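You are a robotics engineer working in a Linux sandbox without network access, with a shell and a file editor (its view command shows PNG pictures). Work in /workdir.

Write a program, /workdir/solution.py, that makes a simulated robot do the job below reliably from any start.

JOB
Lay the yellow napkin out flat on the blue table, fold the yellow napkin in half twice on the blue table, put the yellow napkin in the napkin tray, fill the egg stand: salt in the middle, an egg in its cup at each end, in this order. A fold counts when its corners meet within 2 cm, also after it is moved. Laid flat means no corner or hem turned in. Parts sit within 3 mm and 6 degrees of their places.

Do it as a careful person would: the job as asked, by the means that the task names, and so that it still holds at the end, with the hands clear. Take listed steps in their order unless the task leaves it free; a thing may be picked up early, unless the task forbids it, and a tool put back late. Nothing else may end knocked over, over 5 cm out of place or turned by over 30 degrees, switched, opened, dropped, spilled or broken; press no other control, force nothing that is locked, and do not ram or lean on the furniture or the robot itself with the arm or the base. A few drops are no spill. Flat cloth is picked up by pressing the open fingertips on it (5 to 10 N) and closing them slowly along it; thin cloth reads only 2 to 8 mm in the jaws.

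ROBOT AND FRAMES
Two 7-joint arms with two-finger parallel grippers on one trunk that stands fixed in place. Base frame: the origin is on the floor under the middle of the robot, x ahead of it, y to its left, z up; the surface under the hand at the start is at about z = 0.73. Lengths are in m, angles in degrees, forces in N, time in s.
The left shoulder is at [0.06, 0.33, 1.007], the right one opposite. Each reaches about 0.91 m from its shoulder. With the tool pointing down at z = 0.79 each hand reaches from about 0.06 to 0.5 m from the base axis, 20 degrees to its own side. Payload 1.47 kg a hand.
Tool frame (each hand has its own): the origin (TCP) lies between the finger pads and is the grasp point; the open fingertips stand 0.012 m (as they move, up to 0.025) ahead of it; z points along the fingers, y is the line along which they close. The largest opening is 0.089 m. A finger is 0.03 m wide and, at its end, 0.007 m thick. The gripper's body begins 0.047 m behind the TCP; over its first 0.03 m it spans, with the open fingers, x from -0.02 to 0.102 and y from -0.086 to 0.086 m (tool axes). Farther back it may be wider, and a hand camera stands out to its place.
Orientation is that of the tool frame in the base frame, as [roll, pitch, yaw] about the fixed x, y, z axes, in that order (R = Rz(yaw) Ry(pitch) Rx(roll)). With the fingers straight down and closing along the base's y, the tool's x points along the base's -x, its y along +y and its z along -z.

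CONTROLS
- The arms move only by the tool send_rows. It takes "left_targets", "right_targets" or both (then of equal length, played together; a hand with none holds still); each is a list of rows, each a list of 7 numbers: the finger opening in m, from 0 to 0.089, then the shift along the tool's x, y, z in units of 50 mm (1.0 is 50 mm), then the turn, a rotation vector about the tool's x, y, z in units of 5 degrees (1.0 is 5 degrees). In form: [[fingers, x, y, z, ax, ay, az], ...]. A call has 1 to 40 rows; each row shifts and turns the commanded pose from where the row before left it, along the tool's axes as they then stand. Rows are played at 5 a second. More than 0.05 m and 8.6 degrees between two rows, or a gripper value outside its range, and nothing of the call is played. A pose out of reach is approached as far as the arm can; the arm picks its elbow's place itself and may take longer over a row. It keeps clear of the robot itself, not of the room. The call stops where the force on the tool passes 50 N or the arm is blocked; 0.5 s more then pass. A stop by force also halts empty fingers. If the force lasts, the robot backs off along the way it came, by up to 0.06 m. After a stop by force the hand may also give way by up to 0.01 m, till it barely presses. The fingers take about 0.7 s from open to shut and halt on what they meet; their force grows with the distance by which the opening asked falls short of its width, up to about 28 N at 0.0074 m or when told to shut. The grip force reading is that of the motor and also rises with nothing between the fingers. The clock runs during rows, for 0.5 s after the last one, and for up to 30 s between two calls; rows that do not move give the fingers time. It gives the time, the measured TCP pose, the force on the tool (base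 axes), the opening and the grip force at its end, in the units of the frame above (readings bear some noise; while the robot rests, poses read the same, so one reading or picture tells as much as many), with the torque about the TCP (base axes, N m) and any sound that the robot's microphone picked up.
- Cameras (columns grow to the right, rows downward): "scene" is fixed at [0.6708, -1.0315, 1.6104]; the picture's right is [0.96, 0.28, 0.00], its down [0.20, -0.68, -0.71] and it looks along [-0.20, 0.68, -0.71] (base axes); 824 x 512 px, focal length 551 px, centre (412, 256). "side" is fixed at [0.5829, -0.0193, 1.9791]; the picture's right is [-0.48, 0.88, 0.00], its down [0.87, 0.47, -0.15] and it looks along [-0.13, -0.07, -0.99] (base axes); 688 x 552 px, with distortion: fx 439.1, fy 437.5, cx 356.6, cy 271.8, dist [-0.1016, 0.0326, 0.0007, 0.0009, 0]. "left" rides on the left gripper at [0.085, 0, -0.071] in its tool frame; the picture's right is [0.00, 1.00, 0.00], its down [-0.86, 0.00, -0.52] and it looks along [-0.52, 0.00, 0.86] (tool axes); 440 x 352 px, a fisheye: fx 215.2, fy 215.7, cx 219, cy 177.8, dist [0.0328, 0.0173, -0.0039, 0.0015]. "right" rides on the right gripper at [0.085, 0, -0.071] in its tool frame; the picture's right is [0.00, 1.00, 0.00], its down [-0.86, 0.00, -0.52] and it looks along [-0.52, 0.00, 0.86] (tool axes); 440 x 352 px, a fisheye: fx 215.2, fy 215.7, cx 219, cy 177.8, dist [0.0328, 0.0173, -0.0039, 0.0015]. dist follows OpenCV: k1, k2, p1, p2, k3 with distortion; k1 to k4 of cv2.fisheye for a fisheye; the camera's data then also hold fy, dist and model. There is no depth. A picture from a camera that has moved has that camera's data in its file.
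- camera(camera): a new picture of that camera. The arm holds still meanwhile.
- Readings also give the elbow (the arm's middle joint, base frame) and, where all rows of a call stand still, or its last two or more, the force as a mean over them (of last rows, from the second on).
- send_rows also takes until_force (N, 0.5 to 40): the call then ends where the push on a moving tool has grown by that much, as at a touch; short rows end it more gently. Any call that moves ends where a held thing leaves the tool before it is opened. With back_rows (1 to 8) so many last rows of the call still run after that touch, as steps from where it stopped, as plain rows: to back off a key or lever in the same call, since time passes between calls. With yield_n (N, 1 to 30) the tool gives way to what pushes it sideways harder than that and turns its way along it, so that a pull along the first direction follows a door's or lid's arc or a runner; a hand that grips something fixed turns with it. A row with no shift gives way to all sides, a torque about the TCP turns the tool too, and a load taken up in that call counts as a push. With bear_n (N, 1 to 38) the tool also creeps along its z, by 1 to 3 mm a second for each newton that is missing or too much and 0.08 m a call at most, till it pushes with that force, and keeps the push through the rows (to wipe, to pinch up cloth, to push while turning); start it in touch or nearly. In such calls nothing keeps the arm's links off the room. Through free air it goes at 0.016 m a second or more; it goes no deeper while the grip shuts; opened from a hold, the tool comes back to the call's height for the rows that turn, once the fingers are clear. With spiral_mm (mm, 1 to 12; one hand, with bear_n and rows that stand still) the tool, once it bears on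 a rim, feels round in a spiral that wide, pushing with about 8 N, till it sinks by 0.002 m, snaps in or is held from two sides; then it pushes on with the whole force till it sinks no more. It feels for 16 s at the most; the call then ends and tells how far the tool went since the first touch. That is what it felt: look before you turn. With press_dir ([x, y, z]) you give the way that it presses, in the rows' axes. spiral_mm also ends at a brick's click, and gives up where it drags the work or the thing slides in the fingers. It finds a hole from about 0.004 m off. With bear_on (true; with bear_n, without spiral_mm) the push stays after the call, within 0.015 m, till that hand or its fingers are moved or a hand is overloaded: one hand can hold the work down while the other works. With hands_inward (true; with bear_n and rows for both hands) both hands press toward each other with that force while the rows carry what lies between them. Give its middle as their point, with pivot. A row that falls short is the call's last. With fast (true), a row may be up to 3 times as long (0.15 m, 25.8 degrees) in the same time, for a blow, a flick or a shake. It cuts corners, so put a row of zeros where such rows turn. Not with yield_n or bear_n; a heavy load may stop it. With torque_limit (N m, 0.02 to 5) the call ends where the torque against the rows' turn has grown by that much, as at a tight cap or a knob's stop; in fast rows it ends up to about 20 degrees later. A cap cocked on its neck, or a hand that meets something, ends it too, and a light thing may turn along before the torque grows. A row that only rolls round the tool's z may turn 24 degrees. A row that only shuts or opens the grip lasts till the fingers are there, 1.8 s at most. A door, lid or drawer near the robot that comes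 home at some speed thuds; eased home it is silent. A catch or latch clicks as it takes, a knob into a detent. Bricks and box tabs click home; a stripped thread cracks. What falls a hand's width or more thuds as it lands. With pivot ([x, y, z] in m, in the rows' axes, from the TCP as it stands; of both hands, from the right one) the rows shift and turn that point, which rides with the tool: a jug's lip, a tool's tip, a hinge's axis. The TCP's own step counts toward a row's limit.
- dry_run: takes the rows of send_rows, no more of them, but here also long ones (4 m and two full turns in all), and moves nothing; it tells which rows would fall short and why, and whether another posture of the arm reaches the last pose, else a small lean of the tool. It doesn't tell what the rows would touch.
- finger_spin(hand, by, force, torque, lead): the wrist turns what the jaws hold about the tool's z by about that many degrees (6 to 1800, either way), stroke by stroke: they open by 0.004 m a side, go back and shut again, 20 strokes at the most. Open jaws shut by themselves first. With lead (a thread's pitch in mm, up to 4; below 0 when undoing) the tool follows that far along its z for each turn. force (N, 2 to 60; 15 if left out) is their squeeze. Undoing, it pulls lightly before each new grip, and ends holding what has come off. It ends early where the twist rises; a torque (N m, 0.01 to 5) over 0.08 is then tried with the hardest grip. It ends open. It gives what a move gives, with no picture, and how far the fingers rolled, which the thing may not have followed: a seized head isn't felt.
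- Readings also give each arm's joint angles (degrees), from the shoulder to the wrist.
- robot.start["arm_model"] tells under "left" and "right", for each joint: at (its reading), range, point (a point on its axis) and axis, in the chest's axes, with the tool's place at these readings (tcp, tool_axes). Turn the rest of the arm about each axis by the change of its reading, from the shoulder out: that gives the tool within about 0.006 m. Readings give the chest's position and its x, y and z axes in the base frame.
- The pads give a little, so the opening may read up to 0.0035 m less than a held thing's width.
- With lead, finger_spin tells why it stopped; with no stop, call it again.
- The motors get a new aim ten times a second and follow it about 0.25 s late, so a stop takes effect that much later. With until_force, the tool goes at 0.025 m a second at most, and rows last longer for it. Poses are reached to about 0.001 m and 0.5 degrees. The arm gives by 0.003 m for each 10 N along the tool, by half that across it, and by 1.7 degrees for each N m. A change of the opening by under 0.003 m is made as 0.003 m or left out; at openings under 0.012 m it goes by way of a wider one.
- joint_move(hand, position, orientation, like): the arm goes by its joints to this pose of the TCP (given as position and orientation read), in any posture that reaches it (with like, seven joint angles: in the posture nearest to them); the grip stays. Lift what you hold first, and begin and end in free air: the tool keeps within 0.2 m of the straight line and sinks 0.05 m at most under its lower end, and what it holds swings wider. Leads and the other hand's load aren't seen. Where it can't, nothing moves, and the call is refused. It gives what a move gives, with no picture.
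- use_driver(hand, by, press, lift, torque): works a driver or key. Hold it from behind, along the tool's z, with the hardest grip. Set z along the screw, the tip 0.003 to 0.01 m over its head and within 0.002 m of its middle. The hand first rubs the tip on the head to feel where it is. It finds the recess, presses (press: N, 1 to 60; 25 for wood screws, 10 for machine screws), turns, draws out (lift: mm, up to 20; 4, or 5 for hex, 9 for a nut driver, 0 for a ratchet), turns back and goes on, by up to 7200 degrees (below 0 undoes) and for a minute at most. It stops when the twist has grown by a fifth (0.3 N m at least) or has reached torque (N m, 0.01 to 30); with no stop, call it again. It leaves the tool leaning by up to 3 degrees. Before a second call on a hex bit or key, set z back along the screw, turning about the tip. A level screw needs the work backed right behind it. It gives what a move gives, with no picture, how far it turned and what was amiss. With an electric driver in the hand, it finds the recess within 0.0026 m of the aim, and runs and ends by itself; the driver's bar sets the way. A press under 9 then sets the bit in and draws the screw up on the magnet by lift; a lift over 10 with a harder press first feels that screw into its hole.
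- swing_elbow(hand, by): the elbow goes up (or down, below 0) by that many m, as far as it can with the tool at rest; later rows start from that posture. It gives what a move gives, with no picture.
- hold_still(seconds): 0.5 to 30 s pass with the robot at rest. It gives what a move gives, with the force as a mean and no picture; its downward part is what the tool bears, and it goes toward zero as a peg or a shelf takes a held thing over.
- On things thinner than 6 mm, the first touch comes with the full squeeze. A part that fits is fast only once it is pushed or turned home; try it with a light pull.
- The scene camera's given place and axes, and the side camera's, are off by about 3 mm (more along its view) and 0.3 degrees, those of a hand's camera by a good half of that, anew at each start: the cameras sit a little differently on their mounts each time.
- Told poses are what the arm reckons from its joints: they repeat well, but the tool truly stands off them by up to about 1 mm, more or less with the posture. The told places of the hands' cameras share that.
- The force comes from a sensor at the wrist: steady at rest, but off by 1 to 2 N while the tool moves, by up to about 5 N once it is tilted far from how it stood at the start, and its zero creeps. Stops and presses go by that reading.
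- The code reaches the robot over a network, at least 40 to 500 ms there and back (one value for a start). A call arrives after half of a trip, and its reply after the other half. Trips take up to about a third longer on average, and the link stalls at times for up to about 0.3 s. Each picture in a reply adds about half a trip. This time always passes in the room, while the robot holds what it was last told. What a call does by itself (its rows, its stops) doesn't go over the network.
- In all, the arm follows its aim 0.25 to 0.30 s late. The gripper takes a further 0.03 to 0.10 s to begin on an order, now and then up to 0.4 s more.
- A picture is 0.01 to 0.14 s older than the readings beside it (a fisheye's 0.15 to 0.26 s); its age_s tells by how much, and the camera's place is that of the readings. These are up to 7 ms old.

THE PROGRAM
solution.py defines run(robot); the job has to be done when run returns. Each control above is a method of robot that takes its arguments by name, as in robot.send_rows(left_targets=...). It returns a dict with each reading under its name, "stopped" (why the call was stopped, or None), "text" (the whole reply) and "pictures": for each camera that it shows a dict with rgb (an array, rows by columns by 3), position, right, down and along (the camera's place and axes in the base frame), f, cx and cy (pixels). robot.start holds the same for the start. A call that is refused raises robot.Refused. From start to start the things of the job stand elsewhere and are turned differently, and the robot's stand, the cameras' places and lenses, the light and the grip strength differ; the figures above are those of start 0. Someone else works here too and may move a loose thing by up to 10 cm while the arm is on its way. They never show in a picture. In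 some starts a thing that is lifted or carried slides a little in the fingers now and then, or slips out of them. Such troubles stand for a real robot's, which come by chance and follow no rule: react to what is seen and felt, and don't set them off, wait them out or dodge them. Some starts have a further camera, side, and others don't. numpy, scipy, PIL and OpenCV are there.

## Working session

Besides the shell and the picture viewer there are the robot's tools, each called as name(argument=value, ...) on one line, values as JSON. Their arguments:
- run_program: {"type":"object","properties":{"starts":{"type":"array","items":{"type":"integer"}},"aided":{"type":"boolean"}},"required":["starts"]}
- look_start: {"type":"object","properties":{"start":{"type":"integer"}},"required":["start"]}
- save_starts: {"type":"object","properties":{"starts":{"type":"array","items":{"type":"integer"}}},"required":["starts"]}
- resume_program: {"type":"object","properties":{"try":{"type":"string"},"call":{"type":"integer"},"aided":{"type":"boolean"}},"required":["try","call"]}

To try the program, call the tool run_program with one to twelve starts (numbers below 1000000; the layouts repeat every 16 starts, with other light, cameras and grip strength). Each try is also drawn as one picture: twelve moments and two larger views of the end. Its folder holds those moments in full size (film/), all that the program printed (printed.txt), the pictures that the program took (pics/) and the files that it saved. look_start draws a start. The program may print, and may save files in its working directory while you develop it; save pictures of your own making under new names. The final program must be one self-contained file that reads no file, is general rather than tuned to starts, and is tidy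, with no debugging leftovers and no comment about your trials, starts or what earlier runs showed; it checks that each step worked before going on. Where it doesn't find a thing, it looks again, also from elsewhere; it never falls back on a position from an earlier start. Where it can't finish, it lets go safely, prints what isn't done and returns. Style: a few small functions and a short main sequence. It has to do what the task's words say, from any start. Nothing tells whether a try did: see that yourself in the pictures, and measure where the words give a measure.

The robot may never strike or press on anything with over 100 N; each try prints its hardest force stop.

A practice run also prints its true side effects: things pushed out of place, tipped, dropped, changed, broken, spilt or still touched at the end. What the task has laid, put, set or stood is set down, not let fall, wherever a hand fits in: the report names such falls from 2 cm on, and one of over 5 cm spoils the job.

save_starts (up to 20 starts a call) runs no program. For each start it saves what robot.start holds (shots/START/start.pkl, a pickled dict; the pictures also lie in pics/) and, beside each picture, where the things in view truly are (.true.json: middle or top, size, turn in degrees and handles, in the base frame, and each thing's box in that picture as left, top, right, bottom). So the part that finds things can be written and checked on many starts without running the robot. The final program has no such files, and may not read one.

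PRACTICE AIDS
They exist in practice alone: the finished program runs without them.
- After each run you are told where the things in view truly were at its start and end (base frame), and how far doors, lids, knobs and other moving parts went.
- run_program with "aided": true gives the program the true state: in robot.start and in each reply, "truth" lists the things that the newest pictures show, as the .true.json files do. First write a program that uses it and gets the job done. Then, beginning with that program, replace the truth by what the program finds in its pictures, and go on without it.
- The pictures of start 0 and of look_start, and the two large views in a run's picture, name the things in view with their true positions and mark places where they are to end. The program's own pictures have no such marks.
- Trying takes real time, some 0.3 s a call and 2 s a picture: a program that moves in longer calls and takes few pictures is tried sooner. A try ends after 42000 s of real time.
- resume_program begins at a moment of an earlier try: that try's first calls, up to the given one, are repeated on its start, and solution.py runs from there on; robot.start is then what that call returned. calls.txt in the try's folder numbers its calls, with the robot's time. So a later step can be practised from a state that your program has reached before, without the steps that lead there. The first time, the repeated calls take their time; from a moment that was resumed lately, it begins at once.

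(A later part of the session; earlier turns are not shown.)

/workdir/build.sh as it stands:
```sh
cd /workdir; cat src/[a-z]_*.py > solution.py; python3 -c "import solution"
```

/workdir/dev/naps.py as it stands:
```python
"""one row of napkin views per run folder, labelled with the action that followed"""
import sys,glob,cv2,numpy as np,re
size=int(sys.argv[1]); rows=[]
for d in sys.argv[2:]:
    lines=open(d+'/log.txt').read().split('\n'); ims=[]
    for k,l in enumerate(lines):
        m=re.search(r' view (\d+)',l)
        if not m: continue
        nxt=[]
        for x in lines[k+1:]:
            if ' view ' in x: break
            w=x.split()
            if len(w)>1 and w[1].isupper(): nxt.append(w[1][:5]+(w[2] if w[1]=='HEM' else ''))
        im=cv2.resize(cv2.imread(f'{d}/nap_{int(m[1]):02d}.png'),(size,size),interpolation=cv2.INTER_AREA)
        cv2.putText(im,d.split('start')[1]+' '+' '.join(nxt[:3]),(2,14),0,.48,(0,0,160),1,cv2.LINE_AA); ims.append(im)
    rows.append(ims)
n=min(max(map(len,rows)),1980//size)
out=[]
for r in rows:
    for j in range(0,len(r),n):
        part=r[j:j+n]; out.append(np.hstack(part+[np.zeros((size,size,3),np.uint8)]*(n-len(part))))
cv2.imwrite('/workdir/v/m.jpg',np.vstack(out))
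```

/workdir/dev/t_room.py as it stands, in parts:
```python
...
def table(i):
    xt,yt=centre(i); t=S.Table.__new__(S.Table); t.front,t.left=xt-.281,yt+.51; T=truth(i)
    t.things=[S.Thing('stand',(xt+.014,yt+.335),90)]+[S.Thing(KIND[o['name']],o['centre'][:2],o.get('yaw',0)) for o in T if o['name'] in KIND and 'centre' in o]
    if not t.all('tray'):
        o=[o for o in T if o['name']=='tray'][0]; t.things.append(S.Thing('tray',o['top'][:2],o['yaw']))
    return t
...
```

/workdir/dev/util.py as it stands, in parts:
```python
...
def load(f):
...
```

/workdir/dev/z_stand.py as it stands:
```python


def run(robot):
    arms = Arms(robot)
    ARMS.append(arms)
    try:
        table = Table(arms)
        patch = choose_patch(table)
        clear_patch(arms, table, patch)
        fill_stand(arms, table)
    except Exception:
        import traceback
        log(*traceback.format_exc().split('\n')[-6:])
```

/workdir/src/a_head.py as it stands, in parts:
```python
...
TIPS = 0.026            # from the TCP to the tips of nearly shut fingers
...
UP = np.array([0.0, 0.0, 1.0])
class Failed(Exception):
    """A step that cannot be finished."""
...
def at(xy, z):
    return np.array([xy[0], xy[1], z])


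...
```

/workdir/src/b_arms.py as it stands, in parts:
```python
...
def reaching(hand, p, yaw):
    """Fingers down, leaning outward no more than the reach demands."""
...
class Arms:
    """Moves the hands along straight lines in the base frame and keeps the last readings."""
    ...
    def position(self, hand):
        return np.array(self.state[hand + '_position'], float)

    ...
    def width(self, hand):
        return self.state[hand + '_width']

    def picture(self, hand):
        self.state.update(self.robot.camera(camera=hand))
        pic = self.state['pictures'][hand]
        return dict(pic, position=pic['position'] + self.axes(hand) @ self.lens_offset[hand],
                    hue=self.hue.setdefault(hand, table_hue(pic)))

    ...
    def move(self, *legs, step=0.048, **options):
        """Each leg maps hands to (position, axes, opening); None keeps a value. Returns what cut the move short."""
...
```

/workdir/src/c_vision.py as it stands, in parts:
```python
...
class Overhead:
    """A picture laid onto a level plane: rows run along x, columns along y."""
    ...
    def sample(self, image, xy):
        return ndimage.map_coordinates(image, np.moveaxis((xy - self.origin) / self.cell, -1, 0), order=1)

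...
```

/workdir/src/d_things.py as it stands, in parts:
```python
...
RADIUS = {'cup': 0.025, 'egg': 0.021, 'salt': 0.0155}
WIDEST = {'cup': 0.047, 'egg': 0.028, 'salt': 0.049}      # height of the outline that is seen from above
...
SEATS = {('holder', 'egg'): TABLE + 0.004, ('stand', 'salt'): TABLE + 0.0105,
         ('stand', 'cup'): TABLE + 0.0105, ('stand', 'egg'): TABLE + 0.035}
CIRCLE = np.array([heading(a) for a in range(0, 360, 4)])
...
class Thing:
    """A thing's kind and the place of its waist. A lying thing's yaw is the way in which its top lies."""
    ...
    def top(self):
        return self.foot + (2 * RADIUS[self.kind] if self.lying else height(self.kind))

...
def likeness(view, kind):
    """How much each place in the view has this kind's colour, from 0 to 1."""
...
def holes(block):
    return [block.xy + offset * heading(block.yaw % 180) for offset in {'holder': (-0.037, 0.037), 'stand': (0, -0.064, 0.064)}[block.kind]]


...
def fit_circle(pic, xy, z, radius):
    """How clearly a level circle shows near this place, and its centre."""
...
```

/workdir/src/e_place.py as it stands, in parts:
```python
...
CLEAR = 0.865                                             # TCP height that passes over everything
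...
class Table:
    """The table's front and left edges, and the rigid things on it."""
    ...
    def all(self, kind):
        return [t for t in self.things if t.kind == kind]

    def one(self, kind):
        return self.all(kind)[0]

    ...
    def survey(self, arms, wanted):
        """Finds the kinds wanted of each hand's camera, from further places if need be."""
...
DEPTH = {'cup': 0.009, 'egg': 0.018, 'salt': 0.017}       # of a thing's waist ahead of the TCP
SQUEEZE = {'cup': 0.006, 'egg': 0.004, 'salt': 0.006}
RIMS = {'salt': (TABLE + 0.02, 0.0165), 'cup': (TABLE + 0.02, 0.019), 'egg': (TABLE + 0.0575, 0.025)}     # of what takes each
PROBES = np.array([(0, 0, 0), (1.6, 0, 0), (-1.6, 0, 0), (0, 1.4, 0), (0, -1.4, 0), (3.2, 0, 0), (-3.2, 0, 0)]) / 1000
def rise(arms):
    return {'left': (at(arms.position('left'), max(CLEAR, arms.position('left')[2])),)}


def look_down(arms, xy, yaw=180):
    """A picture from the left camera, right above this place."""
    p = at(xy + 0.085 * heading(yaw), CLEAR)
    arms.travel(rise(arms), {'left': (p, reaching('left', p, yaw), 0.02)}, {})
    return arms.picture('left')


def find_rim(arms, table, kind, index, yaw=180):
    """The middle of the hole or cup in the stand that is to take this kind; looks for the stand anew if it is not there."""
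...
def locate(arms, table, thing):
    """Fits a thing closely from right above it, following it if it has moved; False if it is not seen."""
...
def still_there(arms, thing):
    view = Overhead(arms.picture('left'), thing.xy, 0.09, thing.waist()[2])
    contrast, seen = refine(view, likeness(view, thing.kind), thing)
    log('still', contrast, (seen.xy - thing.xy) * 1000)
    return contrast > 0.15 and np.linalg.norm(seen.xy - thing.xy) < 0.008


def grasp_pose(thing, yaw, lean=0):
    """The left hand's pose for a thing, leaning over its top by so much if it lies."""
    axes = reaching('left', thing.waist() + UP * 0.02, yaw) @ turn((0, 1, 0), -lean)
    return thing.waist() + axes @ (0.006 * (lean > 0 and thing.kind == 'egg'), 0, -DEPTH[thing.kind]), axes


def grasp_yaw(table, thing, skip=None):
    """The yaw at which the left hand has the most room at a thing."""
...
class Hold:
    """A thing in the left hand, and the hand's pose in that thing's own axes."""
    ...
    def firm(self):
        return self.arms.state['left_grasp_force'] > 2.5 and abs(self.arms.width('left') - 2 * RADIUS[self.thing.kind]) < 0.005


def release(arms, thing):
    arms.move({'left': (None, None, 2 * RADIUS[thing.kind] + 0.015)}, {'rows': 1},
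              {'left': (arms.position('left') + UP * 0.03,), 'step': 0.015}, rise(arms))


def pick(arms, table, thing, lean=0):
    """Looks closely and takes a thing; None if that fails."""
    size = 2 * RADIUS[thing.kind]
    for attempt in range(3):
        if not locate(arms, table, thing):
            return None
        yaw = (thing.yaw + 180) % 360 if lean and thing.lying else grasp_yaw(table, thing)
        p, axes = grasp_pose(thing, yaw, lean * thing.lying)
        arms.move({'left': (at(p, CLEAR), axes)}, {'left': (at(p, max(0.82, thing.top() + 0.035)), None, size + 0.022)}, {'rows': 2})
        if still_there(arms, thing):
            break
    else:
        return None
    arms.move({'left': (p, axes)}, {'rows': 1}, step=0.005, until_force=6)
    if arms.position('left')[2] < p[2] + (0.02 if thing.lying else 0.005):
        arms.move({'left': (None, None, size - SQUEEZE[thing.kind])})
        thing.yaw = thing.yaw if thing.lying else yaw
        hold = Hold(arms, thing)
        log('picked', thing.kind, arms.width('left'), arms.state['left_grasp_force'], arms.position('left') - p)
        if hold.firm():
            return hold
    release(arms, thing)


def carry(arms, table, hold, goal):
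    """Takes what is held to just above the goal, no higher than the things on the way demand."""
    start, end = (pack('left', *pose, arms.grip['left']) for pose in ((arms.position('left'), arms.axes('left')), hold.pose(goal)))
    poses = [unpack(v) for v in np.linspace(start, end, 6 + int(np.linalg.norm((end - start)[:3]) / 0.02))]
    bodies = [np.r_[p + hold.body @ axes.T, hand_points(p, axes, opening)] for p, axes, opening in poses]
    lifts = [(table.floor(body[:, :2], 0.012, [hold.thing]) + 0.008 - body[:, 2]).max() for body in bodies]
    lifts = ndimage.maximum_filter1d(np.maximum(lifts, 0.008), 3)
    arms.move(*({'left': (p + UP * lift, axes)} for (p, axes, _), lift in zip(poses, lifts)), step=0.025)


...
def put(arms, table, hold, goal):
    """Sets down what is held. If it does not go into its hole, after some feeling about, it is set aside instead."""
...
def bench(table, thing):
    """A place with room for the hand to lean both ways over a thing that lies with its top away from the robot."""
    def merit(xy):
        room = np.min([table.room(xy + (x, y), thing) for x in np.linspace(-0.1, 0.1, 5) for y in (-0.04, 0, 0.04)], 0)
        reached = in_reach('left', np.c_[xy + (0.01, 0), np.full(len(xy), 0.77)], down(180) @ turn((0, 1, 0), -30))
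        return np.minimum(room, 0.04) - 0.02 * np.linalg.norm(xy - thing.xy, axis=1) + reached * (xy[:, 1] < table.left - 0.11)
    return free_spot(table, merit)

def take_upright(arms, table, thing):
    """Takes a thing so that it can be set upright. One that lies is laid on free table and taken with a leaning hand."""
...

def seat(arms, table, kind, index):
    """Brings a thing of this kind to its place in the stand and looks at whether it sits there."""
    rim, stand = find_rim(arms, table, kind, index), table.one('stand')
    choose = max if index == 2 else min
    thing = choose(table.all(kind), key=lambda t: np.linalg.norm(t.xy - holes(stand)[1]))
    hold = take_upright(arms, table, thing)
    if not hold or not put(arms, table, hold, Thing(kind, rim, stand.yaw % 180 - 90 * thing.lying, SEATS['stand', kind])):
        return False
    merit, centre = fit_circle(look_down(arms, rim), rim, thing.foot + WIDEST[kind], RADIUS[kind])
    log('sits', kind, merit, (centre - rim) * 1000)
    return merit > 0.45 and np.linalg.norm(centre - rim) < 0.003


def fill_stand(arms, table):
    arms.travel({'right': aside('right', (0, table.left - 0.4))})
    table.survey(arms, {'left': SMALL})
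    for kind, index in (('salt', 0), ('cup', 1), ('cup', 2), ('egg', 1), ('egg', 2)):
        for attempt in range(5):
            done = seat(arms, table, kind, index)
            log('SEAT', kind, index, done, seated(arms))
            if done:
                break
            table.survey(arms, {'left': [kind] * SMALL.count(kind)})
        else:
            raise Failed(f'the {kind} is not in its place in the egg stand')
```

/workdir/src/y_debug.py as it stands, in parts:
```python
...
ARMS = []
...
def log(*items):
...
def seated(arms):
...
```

```bash
cd /workdir && grep -v STOP runs/010_start17/log.txt | cut -c1-170 | tail -11; echo; grep -v STOP runs/010_start1/log.txt | cut -c1-170 | sed -n '/SEAT.*False/,$p' | head -3;  grep -v STOP runs/010_start1/log.txt | cut -c1-170 | grep -B9 "SEAT.*False"; grep -v STOP runs/010_start1/log.txt | cut -c1-170 | tail -10; echo; grep -v STOP runs/010_start21/log.txt | cut -c1-170 | grep -B14 "SEAT.*False"; ls runs/010_start17 runs/010_start17/pics | head -70 | tr '\n' ' '
```

```text
 149.8 rim egg 2 0.923 [-3.9019, -0.1201]
 152.7 seen 6 egg [0.3811, 0.2896] 0.730 lying 134 0.808 err [2.1, -2.4]
 156.0 still 0.513 [0.839, 0.4741]
 160.5 picked egg 0.042 6.800 [-0.0003, 0.0, -0.0003]
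 170.9 lower egg [0.0, 0.0, 0.0] [1.1419, 0.1243, -0.1977] 0.042
 176.7 seen 7 egg [0.4018, 0.0359] 0.730 lying -4 0.905 err [-2.2, -0.1]
 179.9 still 0.611 [0.2549, 0.3151]
 184.9 picked egg 0.042 8.300 [0.0002, -0.0, 0.0007]
 194.2 lower egg [0.0, 0.0, 0.0] [0.1702, 0.8083, 8.3583] 0.041
 199.2 sits egg 0.684 [-0.3985, 0.5024]
 199.2 SEAT egg 2 True cup[0,64]z0.741t0 egg[-2,64]z0.756t31 cup[1,-64]z0.741t0 egg[2,-64]z0.765t0 shaker[0,-1]z0.741t0

 142.3 SEAT cup 1 False shaker[1,0]z0.741t0
 149.6 rim cup 1 0.876 [-0.1725, 0.0915]
 152.7 seen 5 cup [0.564, 0.111] 0.730  0 0.882 err [1.0, 1.0]
 110.0 picked cup 0.051 16.200 [-0.0002, -0.0002, -0.0006]
 117.8 lower cup [0.0, 0.0, 0.0] [-0.0274, 0.4144, 9.4004] 0.051
 120.5 lower cup [1.6, 0.0, 0.0] [-0.5035, -0.4858, 9.3948] 0.051
 123.1 lower cup [-1.6, 0.0, 0.0] [0.3486, -0.8854, 9.406] 0.051
 125.7 lower cup [0.0, 1.4, 0.0] [-0.5276, 0.1934, 9.3979] 0.051
 128.5 lower cup [0.0, -1.4, 0.0] [-0.2273, 0.6354, 9.3028] 0.051
 131.1 lower cup [3.2, 0.0, 0.0] [0.0205, -0.086, 9.2892] 0.051
 133.8 lower cup [-3.2, 0.0, 0.0] [0.5246, -0.2852, 9.2116] 0.051
 139.9 lower cup [0.0, 0.0, 0.0] [-0.2851, -0.0365, -0.3996] 0.051
 142.3 SEAT cup 1 False shaker[1,0]z0.741t0
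 235.8 seen 8 egg [0.3823, 0.29] 0.730 lying 132 0.776 err [3.3, -2.0]
 239.8 still 0.536 [0.6424, -0.5282]
 244.6 picked egg 0.042 5.400 [0.0004, -0.0001, 0.0003]
 252.5 lower egg [0.0, 0.0, 0.0] [0.6003, 0.4318, -0.2003] 0.042
 259.2 seen 9 egg [0.4056, 0.0307] 0.730 lying 0 0.940 err [-1.4, -0.3]
 262.7 still 0.595 [3.6716, 0.5818]
 268.1 picked egg 0.042 7.300 [0.0004, -0.0007, -0.0005]
 277.8 lower egg [0.0, 0.0, 0.0] [1.0116, 0.1166, 8.4033] 0.042
 283.3 sits egg 0.981 [0.7918, 1.6564]
 283.3 SEAT egg 2 True cup[1,65]z0.741t0 egg[1,66]z0.764t3 cup[0,-65]z0.741t0 egg[1,-64]z0.765t0 shaker[1,0]z0.741t0

  50.8 picked salt 0.031 21.500 [-0.0002, -0.0003, -0.0002]
  58.6 lower salt [0.0, 0.0, 0.0] [-0.2607, -0.0806, -0.0992] 0.031
  76.5 rim salt 0 0.808 [-0.0251, 0.3971]
  78.9 seen 3 salt [0.666, 0.2782] 0.730  0 0.714 err [-1.0, 0.2]
  82.2 still 0.526 [2.7329, -3.8323]
  86.8 picked salt 0.031 21.600 [-0.0002, 0.0003, 0.0002]
  92.3 lower salt [0.0, 0.0, 0.0] [0.4838, 0.1031, 18.1007] 0.030
  94.6 lower salt [1.6, 0.0, 0.0] [-0.2165, -0.1969, 16.8951] 0.030
  96.9 lower salt [-1.6, 0.0, 0.0] [-0.5158, -0.4969, 18.2062] 0.030
  99.2 lower salt [0.0, 1.4, 0.0] [0.1838, -0.1966, 17.9055] 0.030
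 101.5 lower salt [0.0, -1.4, 0.0] [0.1838, 0.5028, 18.0958] 0.030
 103.9 lower salt [3.2, 0.0, 0.0] [-0.7169, 0.8031, 16.8895] 0.030
 106.1 lower salt [-3.2, 0.0, 0.0] [0.2846, -0.7969, 18.5118] 0.030
 111.0 lower salt [0.0, 0.0, 0.0] [0.3864, -0.0015, 10.3007] 0.030
 113.0 SEAT salt 0 False 
runs/010_start17: calls.txt film film.png log.txt pics printed.txt solution.py thing_01.png thing_02.png thing_03.png thing_04.png thing_05.png thing_06.png thing_07.png  runs/010_start17/pics: 000_left.json 000_left.png 000_right.json 000_right.png 000_scene.json 000_scene.png 000_side.json 000_side.png 002_left.json 002_left.png 004_left.json 004_left.png 005_right.json 005_right.png 008_left.json 008_left.png 011_left.json 011_left.png 013_left.json 013_left.png 016_left.json 016_left.png 026_left.json 026_left.png 030_left.json 030_left.png 033_left.json 033_left.png 035_left.json 035_left.png 038_left.json 038_left.png 048_left.json 048_left.png 051_left.json 051_left.png 053_left.json 053_left.png 055_left.json 055_left.png 066_left.json 066_left.png 069_left.json 069_left.png 071_left.json 071_left.png 074_left.json 074_left.png 084_left.json 084_left.png 086_left.json 086_left.png 089_left.json 
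```

```bash
cd /workdir && tail -14 runs/010_start17/calls.txt | cut -c1-200; ls runs/010_start17/film; ls runs/010_start17/pics/*.png | tail -5; grep -v STOP runs/010_start1/log.txt | cut -c1-170 | grep -B13 "SEAT.*False" | head -6; python3 - <<'E'
import cv2,glob,numpy as np
ims=[]
for s in (17,1,5,21):
    fs=sorted(glob.glob(f'runs/010_start{s}/pics/*_left.png'))
    for f in (fs[-2:] if s in(17,1) else fs[-1:]):
        ims.append(cv2.resize(cv2.imread(f)[20:250,110:340],None,fx=1.4,fy=1.4,interpolation=cv2.INTER_CUBIC))
cv2.imwrite('v/m.jpg',np.vstack([np.hstack(ims[:3]),np.hstack(ims[3:])]))
E
```

```text
91 170.9 s send_rows
92 173.1 s send_rows
93 176.7 s send_rows
94 176.8 s camera
95 179.9 s send_rows
96 180.0 s camera
97 183.4 s send_rows
98 184.9 s send_rows
99 190.0 s send_rows
100 191.0 s send_rows
101 194.2 s send_rows
102 196.2 s send_rows
103 199.2 s send_rows
104 199.3 s camera
00_0s.png
01_14s.png
02_34s.png
03_49s.png
04_63s.png
05_81s.png
06_93s.png
07_111s.png
08_124s.png
09_142s.png
10_180s.png
11_199s.png
runs/010_start17/pics/106_left.png
runs/010_start17/pics/108_left.png
runs/010_start17/pics/117_left.png
runs/010_start17/pics/120_left.png
runs/010_start17/pics/129_left.png
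  96.8 SEAT salt 0 True shaker[1,0]z0.741t0
  99.5 rim cup 1 0.896 [0.6002, -0.2537]
 102.2 seen 4 cup [0.5866, 0.1145] 0.730  0 0.868 err [1.6, 0.5]
 105.0 still 0.691 [-0.1222, 0.1744]
 110.0 picked cup 0.051 16.200 [-0.0002, -0.0002, -0.0006]
 117.8 lower cup [0.0, 0.0, 0.0] [-0.0274, 0.4144, 9.4004] 0.051
```

View /workdir/v/m.jpg

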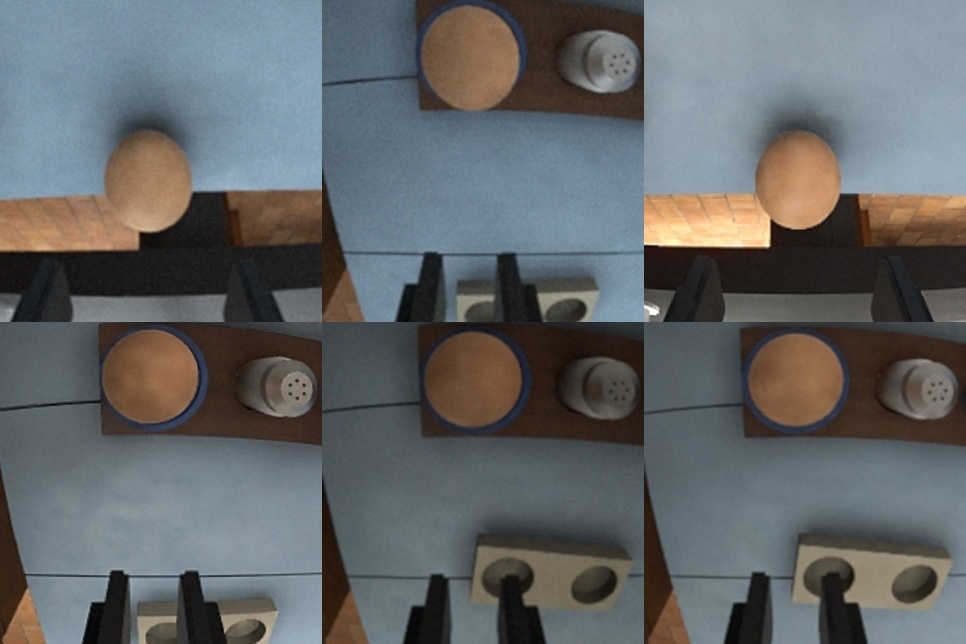

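```bash
cd /workdir && cat runs/010_start17/pics/129_left.json | tr -d '\n ' | cut -c1-500; echo; cat > dev/t_sits.py <<'E'
import sys,glob,re
sys.path[:0]=['/workdir','/workdir/dev']
import numpy as np,solution as S
from util import load
res={}
for d in sorted(glob.glob('/workdir/runs/010_start*')):
    lines=[l.split() for l in open(d+'/log.txt') if l.split()[1] in('rim','sits','seen','still')]
    fs=[f for f in sorted(glob.glob(d+'/pics/*_left.png'))[1:]]
    pics=[p for p in map(load,fs) if p['position'][2]<1.0]
    if len(pics)!=len(lines): print(d,len(pics),len(lines)); continue
    for l,p in zip(lines,pics):
        if l[1] in('rim','sits'):
            k=l[2]; z=S.SEATS['stand',k]+S.WIDEST[k]
            m,c=S.fit_circle(p,p['position'][:2],z,S.RADIUS[k])
            v=S.Overhead(p,p['position'][:2],.04,z)
            col=v.sample(S.likeness(v,k),p['position'][:2]+.7*S.RADIUS[k]*S.CIRCLE).mean()
            res.setdefault((k,l[1]),[]).append((round(float(col),2),round(float(m),2)))
for k,v in res.items(): print(k,sorted(v)[:4],sorted(v)[-9:] if k[1]=='rim' else '')
E
python3 dev/t_sits.py
```

```text
{"position":[0.6659,0.2337,0.9349],"right":[0.0007,-1.0,0.0006],"down":[-0.8551,-0.0003,0.5184],"along":[-0.5184,-0.0009,-0.8551],"f":215.2,"cx":219.0,"cy":177.8,"fy":215.7,"dist":[0.0328,0.0173,-0.0039,0.0015],"model":"fisheye","age_s":0.218}

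/workdir/runs/010_start1 32 31
('salt', 'rim') [(0.0, 0.37), (0.0, 0.37), (0.0, 0.37), (0.0, 0.37)] [(0.0, 0.43), (0.0, 0.43), (0.0, 0.43), (0.0, 0.43), (0.0, 0.43), (0.0, 0.44), (0.0, 0.45), (0.0, 0.49), (0.0, 0.49)]
('salt', 'sits') [(0.64, 0.96), (0.66, 0.95), (0.68, 0.95), (0.7, 0.96)] 
('cup', 'rim') [(0.0, 0.39), (0.0, 0.4), (0.0, 0.4), (0.0, 0.4)] [(0.0, 0.44), (0.0, 0.45), (0.0, 0.45), (0.0, 0.45), (0.0, 0.46), (0.0, 0.47), (0.0, 0.47), (0.0, 0.51), (0.0, 0.51)]
('cup', 'sits') [(0.99, 0.94), (1.0, 0.91), (1.0, 0.92), (1.0, 0.92)] 
('egg', 'rim') [(0.0, 0.91), (0.0, 0.91), (0.0, 0.92), (0.0, 0.93)] [(0.0, 0.97), (0.0, 0.98), (0.97, 0.99), (0.97, 0.99), (0.98, 0.99), (0.98, 0.99), (1.0, 0.97), (1.0, 0.97), (1.0, 0.97)]
('egg', 'sits') [(0.92, 0.98), (0.94, 0.99), (0.95, 0.96), (0.98, 0.97)] 
```

```bash
cd /workdir && cp -r src bak/010 && python3 - <<'E'
s=open('src/e_place.py').read()
s=s.replace("SQUEEZE = {'cup': 0.006, 'egg': 0.004, 'salt': 0.006}\n","SQUEEZE = 0.006\n")
s=s.replace("size - SQUEEZE[thing.kind]","size - SQUEEZE")
s=s.replace("""        return self.arms.state['left_grasp_force'] > 2.5 and abs(self.arms.width('left') - 2 * RADIUS[self.thing.kind]) < 0.005
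""","""        return abs(self.arms.width('left') - 2 * RADIUS[self.thing.kind]) < SQUEEZE - 0.0017
""")
s=s.replace("""        return np.minimum(room, 0.04) - 0.02 * np.linalg.norm(xy - thing.xy, axis=1) + reached * (xy[:, 1] < table.left - 0.11)
""","""        room = np.minimum(room, xy[:, 0] - table.front - 0.04)
        return np.minimum(room, 0.04) - 0.02 * np.linalg.norm(xy - thing.xy, axis=1) + reached * (xy[:, 1] < table.left - 0.11)
""")
a=s.index("def seat(arms"); b=s.index("def fill_stand")
s=s[:a]+'''def sits(arms, kind, rim):
    """Whether a thing of this kind shows at this place in the stand, and whether it sits squarely there."""
    pic, z = look_down(arms, rim), SEATS['stand', kind] + WIDEST[kind]
    view = Overhead(pic, rim, 0.04, z)
    merit, centre = fit_circle(pic, rim, z, RADIUS[kind])
    there = view.sample(likeness(view, kind), rim + 0.7 * RADIUS[kind] * CIRCLE).mean() > 0.35
    log('sits', kind, there, merit, (centre - rim) * 1000, seated(arms))
    return there, there and merit > 0.8 and np.linalg.norm(centre - rim) < 0.003


def straighten(arms, rim):
    """Centres the top of an egg over its cup between the fingertips, one way and then the other."""
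    p = at(rim, SEATS['stand', 'egg'] + 0.044 + TIPS)
    for yaw in (90, 180):
        axes = reaching('left', p, yaw)
        arms.move({'left': (at(p, CLEAR), axes, 0.062)}, {'rows': 1})
        arms.move({'left': (p - TIPS * (UP + axes[:, 2]),)}, {'rows': 1}, step=0.005, until_force=4)
        arms.move({'left': (None, None, 0.033), 'rows': 7}, {'rows': 2})
        log('straighten', arms.width('left'), arms.state['left_grasp_force'], arms.state['left_force'])
        arms.move({'left': (None, None, 0.05), 'rows': 2}, {'rows': 1}, rise(arms))


def seat(arms, table, kind, index):
    """Brings a thing of this kind to its place in the stand and looks at whether it sits there."""
    rim, stand = find_rim(arms, table, kind, index), table.one('stand')
    choose = max if index == 2 else min
    thing = choose(table.all(kind), key=lambda t: np.linalg.norm(t.xy - holes(stand)[1]))
    hold = take_upright(arms, table, thing)
    if not hold:
        return False
    righted, goal = thing.lying, Thing(kind, rim, stand.yaw % 180 - 90 * thing.lying, SEATS['stand', kind])
    put(arms, table, hold, goal)
    there, square = sits(arms, kind, rim)
    for attempt in range(3):
        if there and kind == 'egg' and (not square or righted and attempt == 0):
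            straighten(arms, rim)
            there, square = sits(arms, kind, rim)
    if there and not square and kind == 'egg':
        raise Failed('an egg does not stand upright in its cup')
    if square:
        vars(thing).update(vars(goal))
    return square


'''+s[b:]
open('src/e_place.py','w').write(s)
E
cp src/z_main.py dev/z_stand.py
cat > src/z_main.py <<'E'


def run(robot):
    robot.start.update(robot.hold_still(seconds=0.5))
    arms = Arms(robot)
    ARMS.append(arms)
    arms.hue['left'] = np.array(HUE)
    rim = np.array([0.6653, 0.234])
    sits(arms, 'egg', rim)
    for k in range(2):
        straighten(arms, rim)
        sits(arms, 'egg', rim)
    rim = np.array([0.6665, 0.1068])
    straighten(arms, rim)
    sits(arms, 'egg', rim)
    print(open('log.txt').read())
E
python3 - <<'E'
import sys
sys.path[:0]=['/workdir','/workdir/dev']
from util import load
h=load('/workdir/runs/010_start17/pics/129_left.png')['hue']
open('/workdir/src/z_main.py','a').write('\nHUE=%s\n'%h.tolist())
E
sh build.sh
```

```text
(no output)
```

resume_program(try="010_start17", call=104, aided=true)

```text
start 17: the program ran to its end; ended at 269 s after 33 calls; force stops 0; side effects: none; picture: runs/011_start17/film.png
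truly, at the start (base frame, m): yellow napkin middle [0.66, -0.182, 0.751], its own corners [[0.703, -0.204, 0.731], [0.646, -0.265, 0.731], [0.611, -0.209, 0.768], [0.715, -0.07, 0.731]], 21% lying open; blue table top [0.651, -0.165, 0.73], turned -90.0 degrees; tray top [0.56, -0.497, 0.736], turned -75.0 degrees; egg cup middle [0.543, 0.257, 0.753], turned 40.0 degrees; boiled egg middle [0.379, 0.292, 0.75], turned -137.0 degrees; egg cup middle [0.585, 0.114, 0.753], turned -8.0 degrees; boiled egg middle [0.453, 0.145, 0.762], turned -89.0 degrees; salt shaker middle [0.634, 0.031, 0.76], turned 63.0 degrees; pulp egg holder middle [0.453, 0.182, 0.74], turned -89.0 degrees; egg stand middle [0.665, 0.17, 0.74], turned -90.0 degrees; napkin tray middle [0.56, -0.497, 0.744], turned -75.0 degrees; radio tuning knob middle [0.699, 0.581, 0.956], turned to 0.0 degrees (shut 0.0, open 270.0)
truly, at the end (base frame, m): yellow napkin middle [0.66, -0.182, 0.751], its own corners [[0.703, -0.204, 0.731], [0.646, -0.265, 0.731], [0.611, -0.209, 0.768], [0.715, -0.07, 0.731]], 21% lying open; blue table top [0.651, -0.165, 0.73], turned -90.0 degrees; tray top [0.56, -0.497, 0.736], turned -75.0 degrees; egg cup middle [0.665, 0.234, 0.764], turned -8.0 degrees; boiled egg middle [0.663, 0.235, 0.792], turned 102.0 degrees; egg cup middle [0.666, 0.106, 0.764], turned -84.0 degrees; boiled egg middle [0.667, 0.106, 0.793], turned -134.0 degrees; salt shaker middle [0.666, 0.169, 0.771], turned 46.0 degrees; egg stand middle [0.665, 0.17, 0.74], turned -90.0 degrees; pulp egg holder middle [0.453, 0.182, 0.74], turned -89.0 degrees; napkin tray middle [0.56, -0.497, 0.744], turned -75.0 degrees
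truly, parts that move: radio tuning knob turns from 0 (shut) to 270 (open) degrees: 0 at the start, 0 to 0 on the way, 0 at the end; terrace window handle turns from 0 (shut) to 90 (open) degrees: 0 at the start, 0 to 0 on the way, 0 at the end; radio volume knob turns from 0 (shut) to 270 (open) degrees: 0 at the start, 0 to 0 on the way, 0 at the end; coaster drawer slides from 0 (shut) to 328 (open) mm: 0 at the start, 0 to 0 on the way, 0 at the end
 202.5 sits egg True 0.684 [0.0694, 1.6925] cup[0,64]z0.741t0 egg[-2,64]z0.756t31 cup[1,-64]z0.741t0 egg[2,-64]z0.765t0 shaker[0,-1]z0.741t0
 210.9 straighten 0.034 1.300 [-1.4, -0.1, 2.0]
 220.8 straighten 0.033 0.100 [-0.3, 0.1, 0.1]
 224.8 sits egg True 0.679 [0.4881, 1.8667] cup[0,64]z0.741t0 egg[-2,65]z0.757t33 cup[1,-64]z0.741t0 egg[2,-64]z0.765t0 shaker[0,-1]z0.741t0
 233.1 straighten 0.033 1.200 [-1.4, -0.2, 2.4]
 243.2 straighten 0.033 0.000 [0.0, 0.0, -0.1]
 247.0 sits egg True 0.678 [0.8305, 2.1872] cup[0,64]z0.741t0 egg[-2,65]z0.757t33 cup[1,-64]z0.741t0 egg[2,-64]z0.765t0 shaker[1,-1]z0.741t0
 255.1 straighten 0.033 0.000 [-0.1, 0.1, 0.0]
 264.8 straighten 0.033 0.100 [-0.1, -0.1, 0.0]
 268.6 sits egg True 0.916 [1.9064, 0.5418] cup[0,64]z0.741t0 egg[-2,65]z0.757t33 cup[1,-64]z0.741t0 egg[2,-64]z0.765t0 shaker[1,-1]z0.741t0
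```

```bash
cd /workdir && tail -1 src/z_main.py > /tmp/hue && cat > src/z_main.py <<'E'


def run(robot):
    robot.start.update(robot.hold_still(seconds=0.5))
    arms = Arms(robot)
    ARMS.append(arms)
    arms.hue['left'] = np.array(HUE)

    def tell(tag):
        arms.picture('left')
        T = arms.state['truth']
        T = T['things'] if isinstance(T, dict) else T
        print(tag, arms.position('left'), arms.state['left_orientation'], arms.width('left'), arms.state['left_grasp_force'], arms.state['left_force'],
              [(o['centre'], o['tilt']) for o in T if o['name'] == 'boiled egg' and o['centre'][1] > .2])
    tell('held')
    arms.move({'left': (None, None, 0.044)}, {'rows': 2})
    tell('open 44')
    arms.move({'left': (None, None, 0.057)}, {'rows': 1})
    tell('open 57')
    arms.move({'left': (arms.position('left') + UP * 0.03,), 'step': 0.015}, rise(arms))
    tell('risen')
E
cat /tmp/hue >> src/z_main.py; sh build.sh
```

```text
(no output)
```

resume_program(try="010_start17", call=101, aided=true)

```text
start 17: the program ran to its end; ended at 200 s after 8 calls; force stops 0; side effects: none; picture: runs/012_start17/film.png
truly, at the start (base frame, m): yellow napkin middle [0.66, -0.182, 0.751], its own corners [[0.703, -0.204, 0.731], [0.646, -0.265, 0.731], [0.611, -0.209, 0.768], [0.715, -0.07, 0.731]], 21% lying open; blue table top [0.651, -0.165, 0.73], turned -90.0 degrees; tray top [0.56, -0.497, 0.736], turned -75.0 degrees; egg cup middle [0.543, 0.257, 0.753], turned 40.0 degrees; boiled egg middle [0.379, 0.292, 0.75], turned -137.0 degrees; egg cup middle [0.585, 0.114, 0.753], turned -8.0 degrees; boiled egg middle [0.453, 0.145, 0.762], turned -89.0 degrees; salt shaker middle [0.634, 0.031, 0.76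], turned 63.0 degrees; pulp egg holder middle [0.453, 0.182, 0.74], turned -89.0 degrees; egg stand middle [0.665, 0.17, 0.74], turned -90.0 degrees; napkin tray middle [0.56, -0.497, 0.744], turned -75.0 degrees; radio tuning knob middle [0.699, 0.581, 0.956], turned to 0.0 degrees (shut 0.0, open 270.0)
truly, at the end (base frame, m): yellow napkin middle [0.66, -0.182, 0.751], its own corners [[0.703, -0.204, 0.731], [0.646, -0.265, 0.731], [0.611, -0.209, 0.768], [0.715, -0.07, 0.731]], 21% lying open; blue table top [0.651, -0.165, 0.73], turned -90.0 degrees; tray top [0.56, -0.497, 0.736], turned -75.0 degrees; egg cup middle [0.664, 0.233, 0.764], turned -6.0 degrees; boiled egg middle [0.662, 0.234, 0.793], turned 105.0 degrees; egg cup middle [0.666, 0.106, 0.764], turned -84.0 degrees; boiled egg middle [0.667, 0.106, 0.793], turned -134.0 degrees; salt shaker middle [0.665, 0.169, 0.771], turned 46.0 degrees; egg stand middle [0.665, 0.17, 0.74], turned -90.0 degrees; pulp egg holder middle [0.453, 0.182, 0.74], turned -89.0 degrees; radio tuning knob middle [0.699, 0.581, 0.956], turned to 0.0 degrees (shut 0.0, open 270.0); napkin tray middle [0.56, -0.497, 0.744], turned -75.0 degrees; radio volume knob middle [0.699, 0.628, 0.956], turned to 0.0 degrees (shut 0.0, open 270.0); coaster drawer middle [0.56, 0.625, 0.775], slid to 0.0 (shut 0.0, open 0.328)
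truly, parts that move: radio tuning knob turns from 0 (shut) to 270 (open) degrees: 0 at the start, 0 to 0 on the way, 0 at the end; terrace window handle turns from 0 (shut) to 90 (open) degrees: 0 at the start, 0 to 0 on the way, 0 at the end; radio volume knob turns from 0 (shut) to 270 (open) degrees: 0 at the start, 0 to 0 on the way, 0 at the end; coaster drawer slides from 0 (shut) to 328 (open) mm: 0 at the start, 0 to 0 on the way, 0 at the end
held [0.6517 0.235  0.8126] [-179.7, -62.0, -1.2] 0.0412 17.6 [-0.6, 0.6, -0.3] [([0.667, 0.235, 0.801], 3)]
open 44 [0.6518 0.2354 0.8129] [-179.8, -61.5, -1.0] 0.0435 0.2 [0.0, 1.7, 0.2] [([0.663, 0.233, 0.794], 3)]
open 57 [0.6516 0.2348 0.8124] [-179.8, -61.5, -1.0] 0.0568 0.0 [-0.1, 0.2, -0.9] [([0.662, 0.234, 0.793], 0)]
risen [0.6512 0.2339 0.8651] [-179.9, -61.5, -1.1] 0.0568 0.0 [-0.2, 0.2, -0.8] [([0.662, 0.234, 0.793], 0)]
```

```bash
cd /workdir && python3 - <<'E'
s=open('src/e_place.py').read()
a=s.index("def release(arms"); b=s.index("def carry(")
s=s[:a]+'''def release(arms, thing):
    """Lets a thing slide out of the fingers before they open wide and rise."""
    arms.move({'left': (None, None, arms.width('left') + 0.003), 'rows': 2}, {'rows': 4},
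              {'left': (None, None, 2 * RADIUS[thing.kind] + 0.015)}, {'rows': 2},
              {'left': (arms.position('left') + UP * 0.03,), 'step': 0.015}, rise(arms))


def hover(arms, thing, p, axes):
    arms.move({'left': (at(p, CLEAR), axes)},
              {'left': (at(p, max(0.82, thing.top() + 0.035)), None, 2 * RADIUS[thing.kind] + 0.022)}, {'rows': 2})


def grasp(arms, thing, p, axes):
    """Comes down round a thing and takes it; None if the fingers meet something on the way or do not hold it."""
    arms.move({'left': (p, axes)}, {'rows': 1}, step=0.005, until_force=6)
    if arms.position('left')[2] < p[2] + (0.02 if thing.lying else 0.005):
        arms.move({'left': (None, None, 2 * RADIUS[thing.kind] - SQUEEZE)})
        hold = Hold(arms, thing)
        log('picked', thing.kind, arms.width('left'), arms.state['left_grasp_force'], arms.position('left') - p)
        if hold.firm():
            return hold
    release(arms, thing)


def pick(arms, table, thing, lean=0):
    """Looks closely and takes a thing; None if that fails."""
    for attempt in range(3):
        if not locate(arms, table, thing):
            return None
        yaw = (thing.yaw + 180) % 360 if lean and thing.lying else grasp_yaw(table, thing)
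        pose = grasp_pose(thing, yaw, lean * thing.lying)
        hover(arms, thing, *pose)
        if still_there(arms, thing):
            thing.yaw = thing.yaw if thing.lying else yaw
            return grasp(arms, thing, *pose)


'''+s[b:]
a=s.index("def straighten("); b=s.index("def fill_stand")
s=s[:a]+'''def lift_out(arms, table, egg):
    """Takes a leaning egg from its cup, with the fingertips above the rim, and leaves it on free table."""
    p, axes = grasp_pose(egg, egg.yaw)
    hover(arms, egg, p, axes)
    hold = grasp(arms, egg, p + UP * 0.0075, axes)
    if not hold:
        raise Failed('an egg leans in its cup')
    put(arms, table, hold, Thing('egg', bench(table, egg), egg.yaw))


def seat(arms, table, kind, index):
    """Brings a thing of this kind to its place in the stand and looks at whether it sits there."""
    rim, stand = find_rim(arms, table, kind, index), table.one('stand')
    choose = max if index == 2 else min
    thing = choose(table.all(kind), key=lambda t: np.linalg.norm(t.xy - holes(stand)[1]))
    hold = take_upright(arms, table, thing)
    if not hold:
        return False
    put(arms, table, hold, Thing(kind, rim, stand.yaw % 180 - 90 * thing.lying, SEATS['stand', kind]))
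    there, square = sits(arms, kind, rim)
    if there:
        vars(thing).update(vars(Thing(kind, rim, stand.yaw % 180 + 90, SEATS['stand', kind])))
    if there and not square and kind == 'egg':
        lift_out(arms, table, thing)
    return square


'''+s[b:]
open('src/e_place.py','w').write(s)
E
cat > src/z_main.py <<'E'


def run(robot):
    robot.start.update(robot.hold_still(seconds=0.5))
    arms = Arms(robot)
    ARMS.append(arms)
    arms.lens_offset['left'] = np.array(LENS)
    table = Table(arms)
    rim = find_rim(arms, table, 'egg', 2)
    egg = min(table.all('egg'), key=lambda t: np.linalg.norm(t.xy - rim))
    vars(egg).update(vars(Thing('egg', rim, 180, SEATS['stand', 'egg'])))
    lift_out(arms, table, egg)
    table.survey(arms, {'left': ['egg', 'egg']})
    log(seat(arms, table, 'egg', 2))
    print(open('log.txt').read())
E
echo "LENS=np.array($(grep lens runs/010_start17/log.txt | sed 's/.*lens //'))/1000" >> src/z_main.py; tail -1 src/z_main.py; sh build.sh
```

```text
LENS=np.array([-0.6152, 1.2405, 0.0])/1000
```

resume_program(try="010_start17", call=104, aided=true)

```text
start 17: the program ran to its end; ended at 288 s after 41 calls; force stops 0; side effects: none; picture: runs/013_start17/film.png
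truly, at the start (base frame, m): yellow napkin middle [0.66, -0.182, 0.751], its own corners [[0.703, -0.204, 0.731], [0.646, -0.265, 0.731], [0.611, -0.209, 0.768], [0.715, -0.07, 0.731]], 21% lying open; blue table top [0.651, -0.165, 0.73], turned -90.0 degrees; tray top [0.56, -0.497, 0.736], turned -75.0 degrees; egg cup middle [0.543, 0.257, 0.753], turned 40.0 degrees; boiled egg middle [0.379, 0.292, 0.75], turned -137.0 degrees; egg cup middle [0.585, 0.114, 0.753], turned -8.0 degrees; boiled egg middle [0.453, 0.145, 0.762], turned -89.0 degrees; salt shaker middle [0.634, 0.031, 0.76], turned 63.0 degrees; pulp egg holder middle [0.453, 0.182, 0.74], turned -89.0 degrees; egg stand middle [0.665, 0.17, 0.74], turned -90.0 degrees; napkin tray middle [0.56, -0.497, 0.744], turned -75.0 degrees; radio tuning knob middle [0.699, 0.581, 0.956], turned to 0.0 degrees (shut 0.0, open 270.0)
truly, at the end (base frame, m): yellow napkin middle [0.66, -0.182, 0.751], its own corners [[0.703, -0.204, 0.731], [0.646, -0.265, 0.731], [0.611, -0.209, 0.768], [0.715, -0.07, 0.731]], 21% lying open; blue table top [0.651, -0.165, 0.73], turned -90.0 degrees; tray top [0.56, -0.497, 0.736], turned -75.0 degrees; egg cup middle [0.665, 0.234, 0.764], turned -7.0 degrees; boiled egg middle [0.667, 0.235, 0.793], turned -82.0 degrees; egg cup middle [0.666, 0.106, 0.764], turned -84.0 degrees; boiled egg middle [0.667, 0.106, 0.793], turned -134.0 degrees; salt shaker middle [0.665, 0.169, 0.771], turned 46.0 degrees; egg stand middle [0.665, 0.17, 0.74], turned -90.0 degrees; pulp egg holder middle [0.453, 0.182, 0.74], turned -89.0 degrees; napkin tray middle [0.56, -0.497, 0.744], turned -75.0 degrees; radio tuning knob middle [0.699, 0.581, 0.956], turned to 0.0 degrees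 (shut 0.0, open 270.0); coaster drawer middle [0.56, 0.625, 0.775], slid to 0.0 (shut 0.0, open 0.328); radio volume knob middle [0.699, 0.628, 0.956], turned to 0.0 degrees (shut 0.0, open 270.0); terrace window handle middle [0.874, -0.478, 1.349], turned to 0.0 degrees (shut 0.0, open 90.0)
truly, parts that move: radio tuning knob turns from 0 (shut) to 270 (open) degrees: 0 at the start, 0 to 0 on the way, 0 at the end; coaster drawer slides from 0 (shut) to 328 (open) mm: 0 at the start, 0 to 0 on the way, 0 at the end; radio volume knob turns from 0 (shut) to 270 (open) degrees: 0 at the start, 0 to 0 on the way, 0 at the end; terrace window handle turns from 0 (shut) to 90 (open) degrees: 0 at the start, 0 to 0 on the way, 0 at the end
 212.7 rim egg 2 0.910 [-4.9407, 2.4759]
 218.9 picked egg 0.040 10.700 [0.0, 0.0001, 0.0004]
 226.7 STOP stopped in row 6 (left hand): the force on the tool changed by as much as was asked
 226.7 lower egg [0.0, 0.0, 0.0] [0.6956, -0.1548, -0.0998] 0.040
 237.9 rim egg 2 0.913 [0.6819, -0.5213]
 240.9 seen 1 egg [0.468, 0.0262] 0.730 lying 190 0.888 err [4.0, 1.2]
 243.1 still 0.881 [-1.0785, -0.1715]
 247.9 picked egg 0.042 13.900 [-0.0003, 0.0004, 0.0002]
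 256.6 STOP stopped in row 6 (left hand): the force on the tool changed by as much as was asked
 256.6 lower egg [0.0, 0.0, 0.0] [0.1789, 0.2316, 0.0993] 0.042
 264.5 seen 2 egg [0.4708, 0.0282] 0.730 lying 0 0.898 err [-2.2, 0.2]
 267.4 still 0.731 [1.1643, 0.2267]
 272.6 picked egg 0.042 13.900 [0.0007, 0.0002, -0.0001]
 281.4 STOP stopped in row 13 (left hand): the force on the tool changed by as much as was asked
 281.4 lower egg [0.0, 0.0, 0.0] [0.0349, -0.1079, 8.2674] 0.042
 287.9 sits egg True 0.898 [1.4924, 1.0697] cup[0,64]z0.741t0 egg[2,65]z0.765t1 cup[1,-64]z0.741t0 egg[2,-64]z0.765t0 shaker[0,-1]z0.741t0
 287.9 True
```

```bash
cd /workdir && cp dev/z_stand.py src/z_main.py && cp -r src bak/013 && python3 dev/naps.py 215 runs/007_start{0,1,2,5,8,9,10,12}
```

```text
(no output)
```

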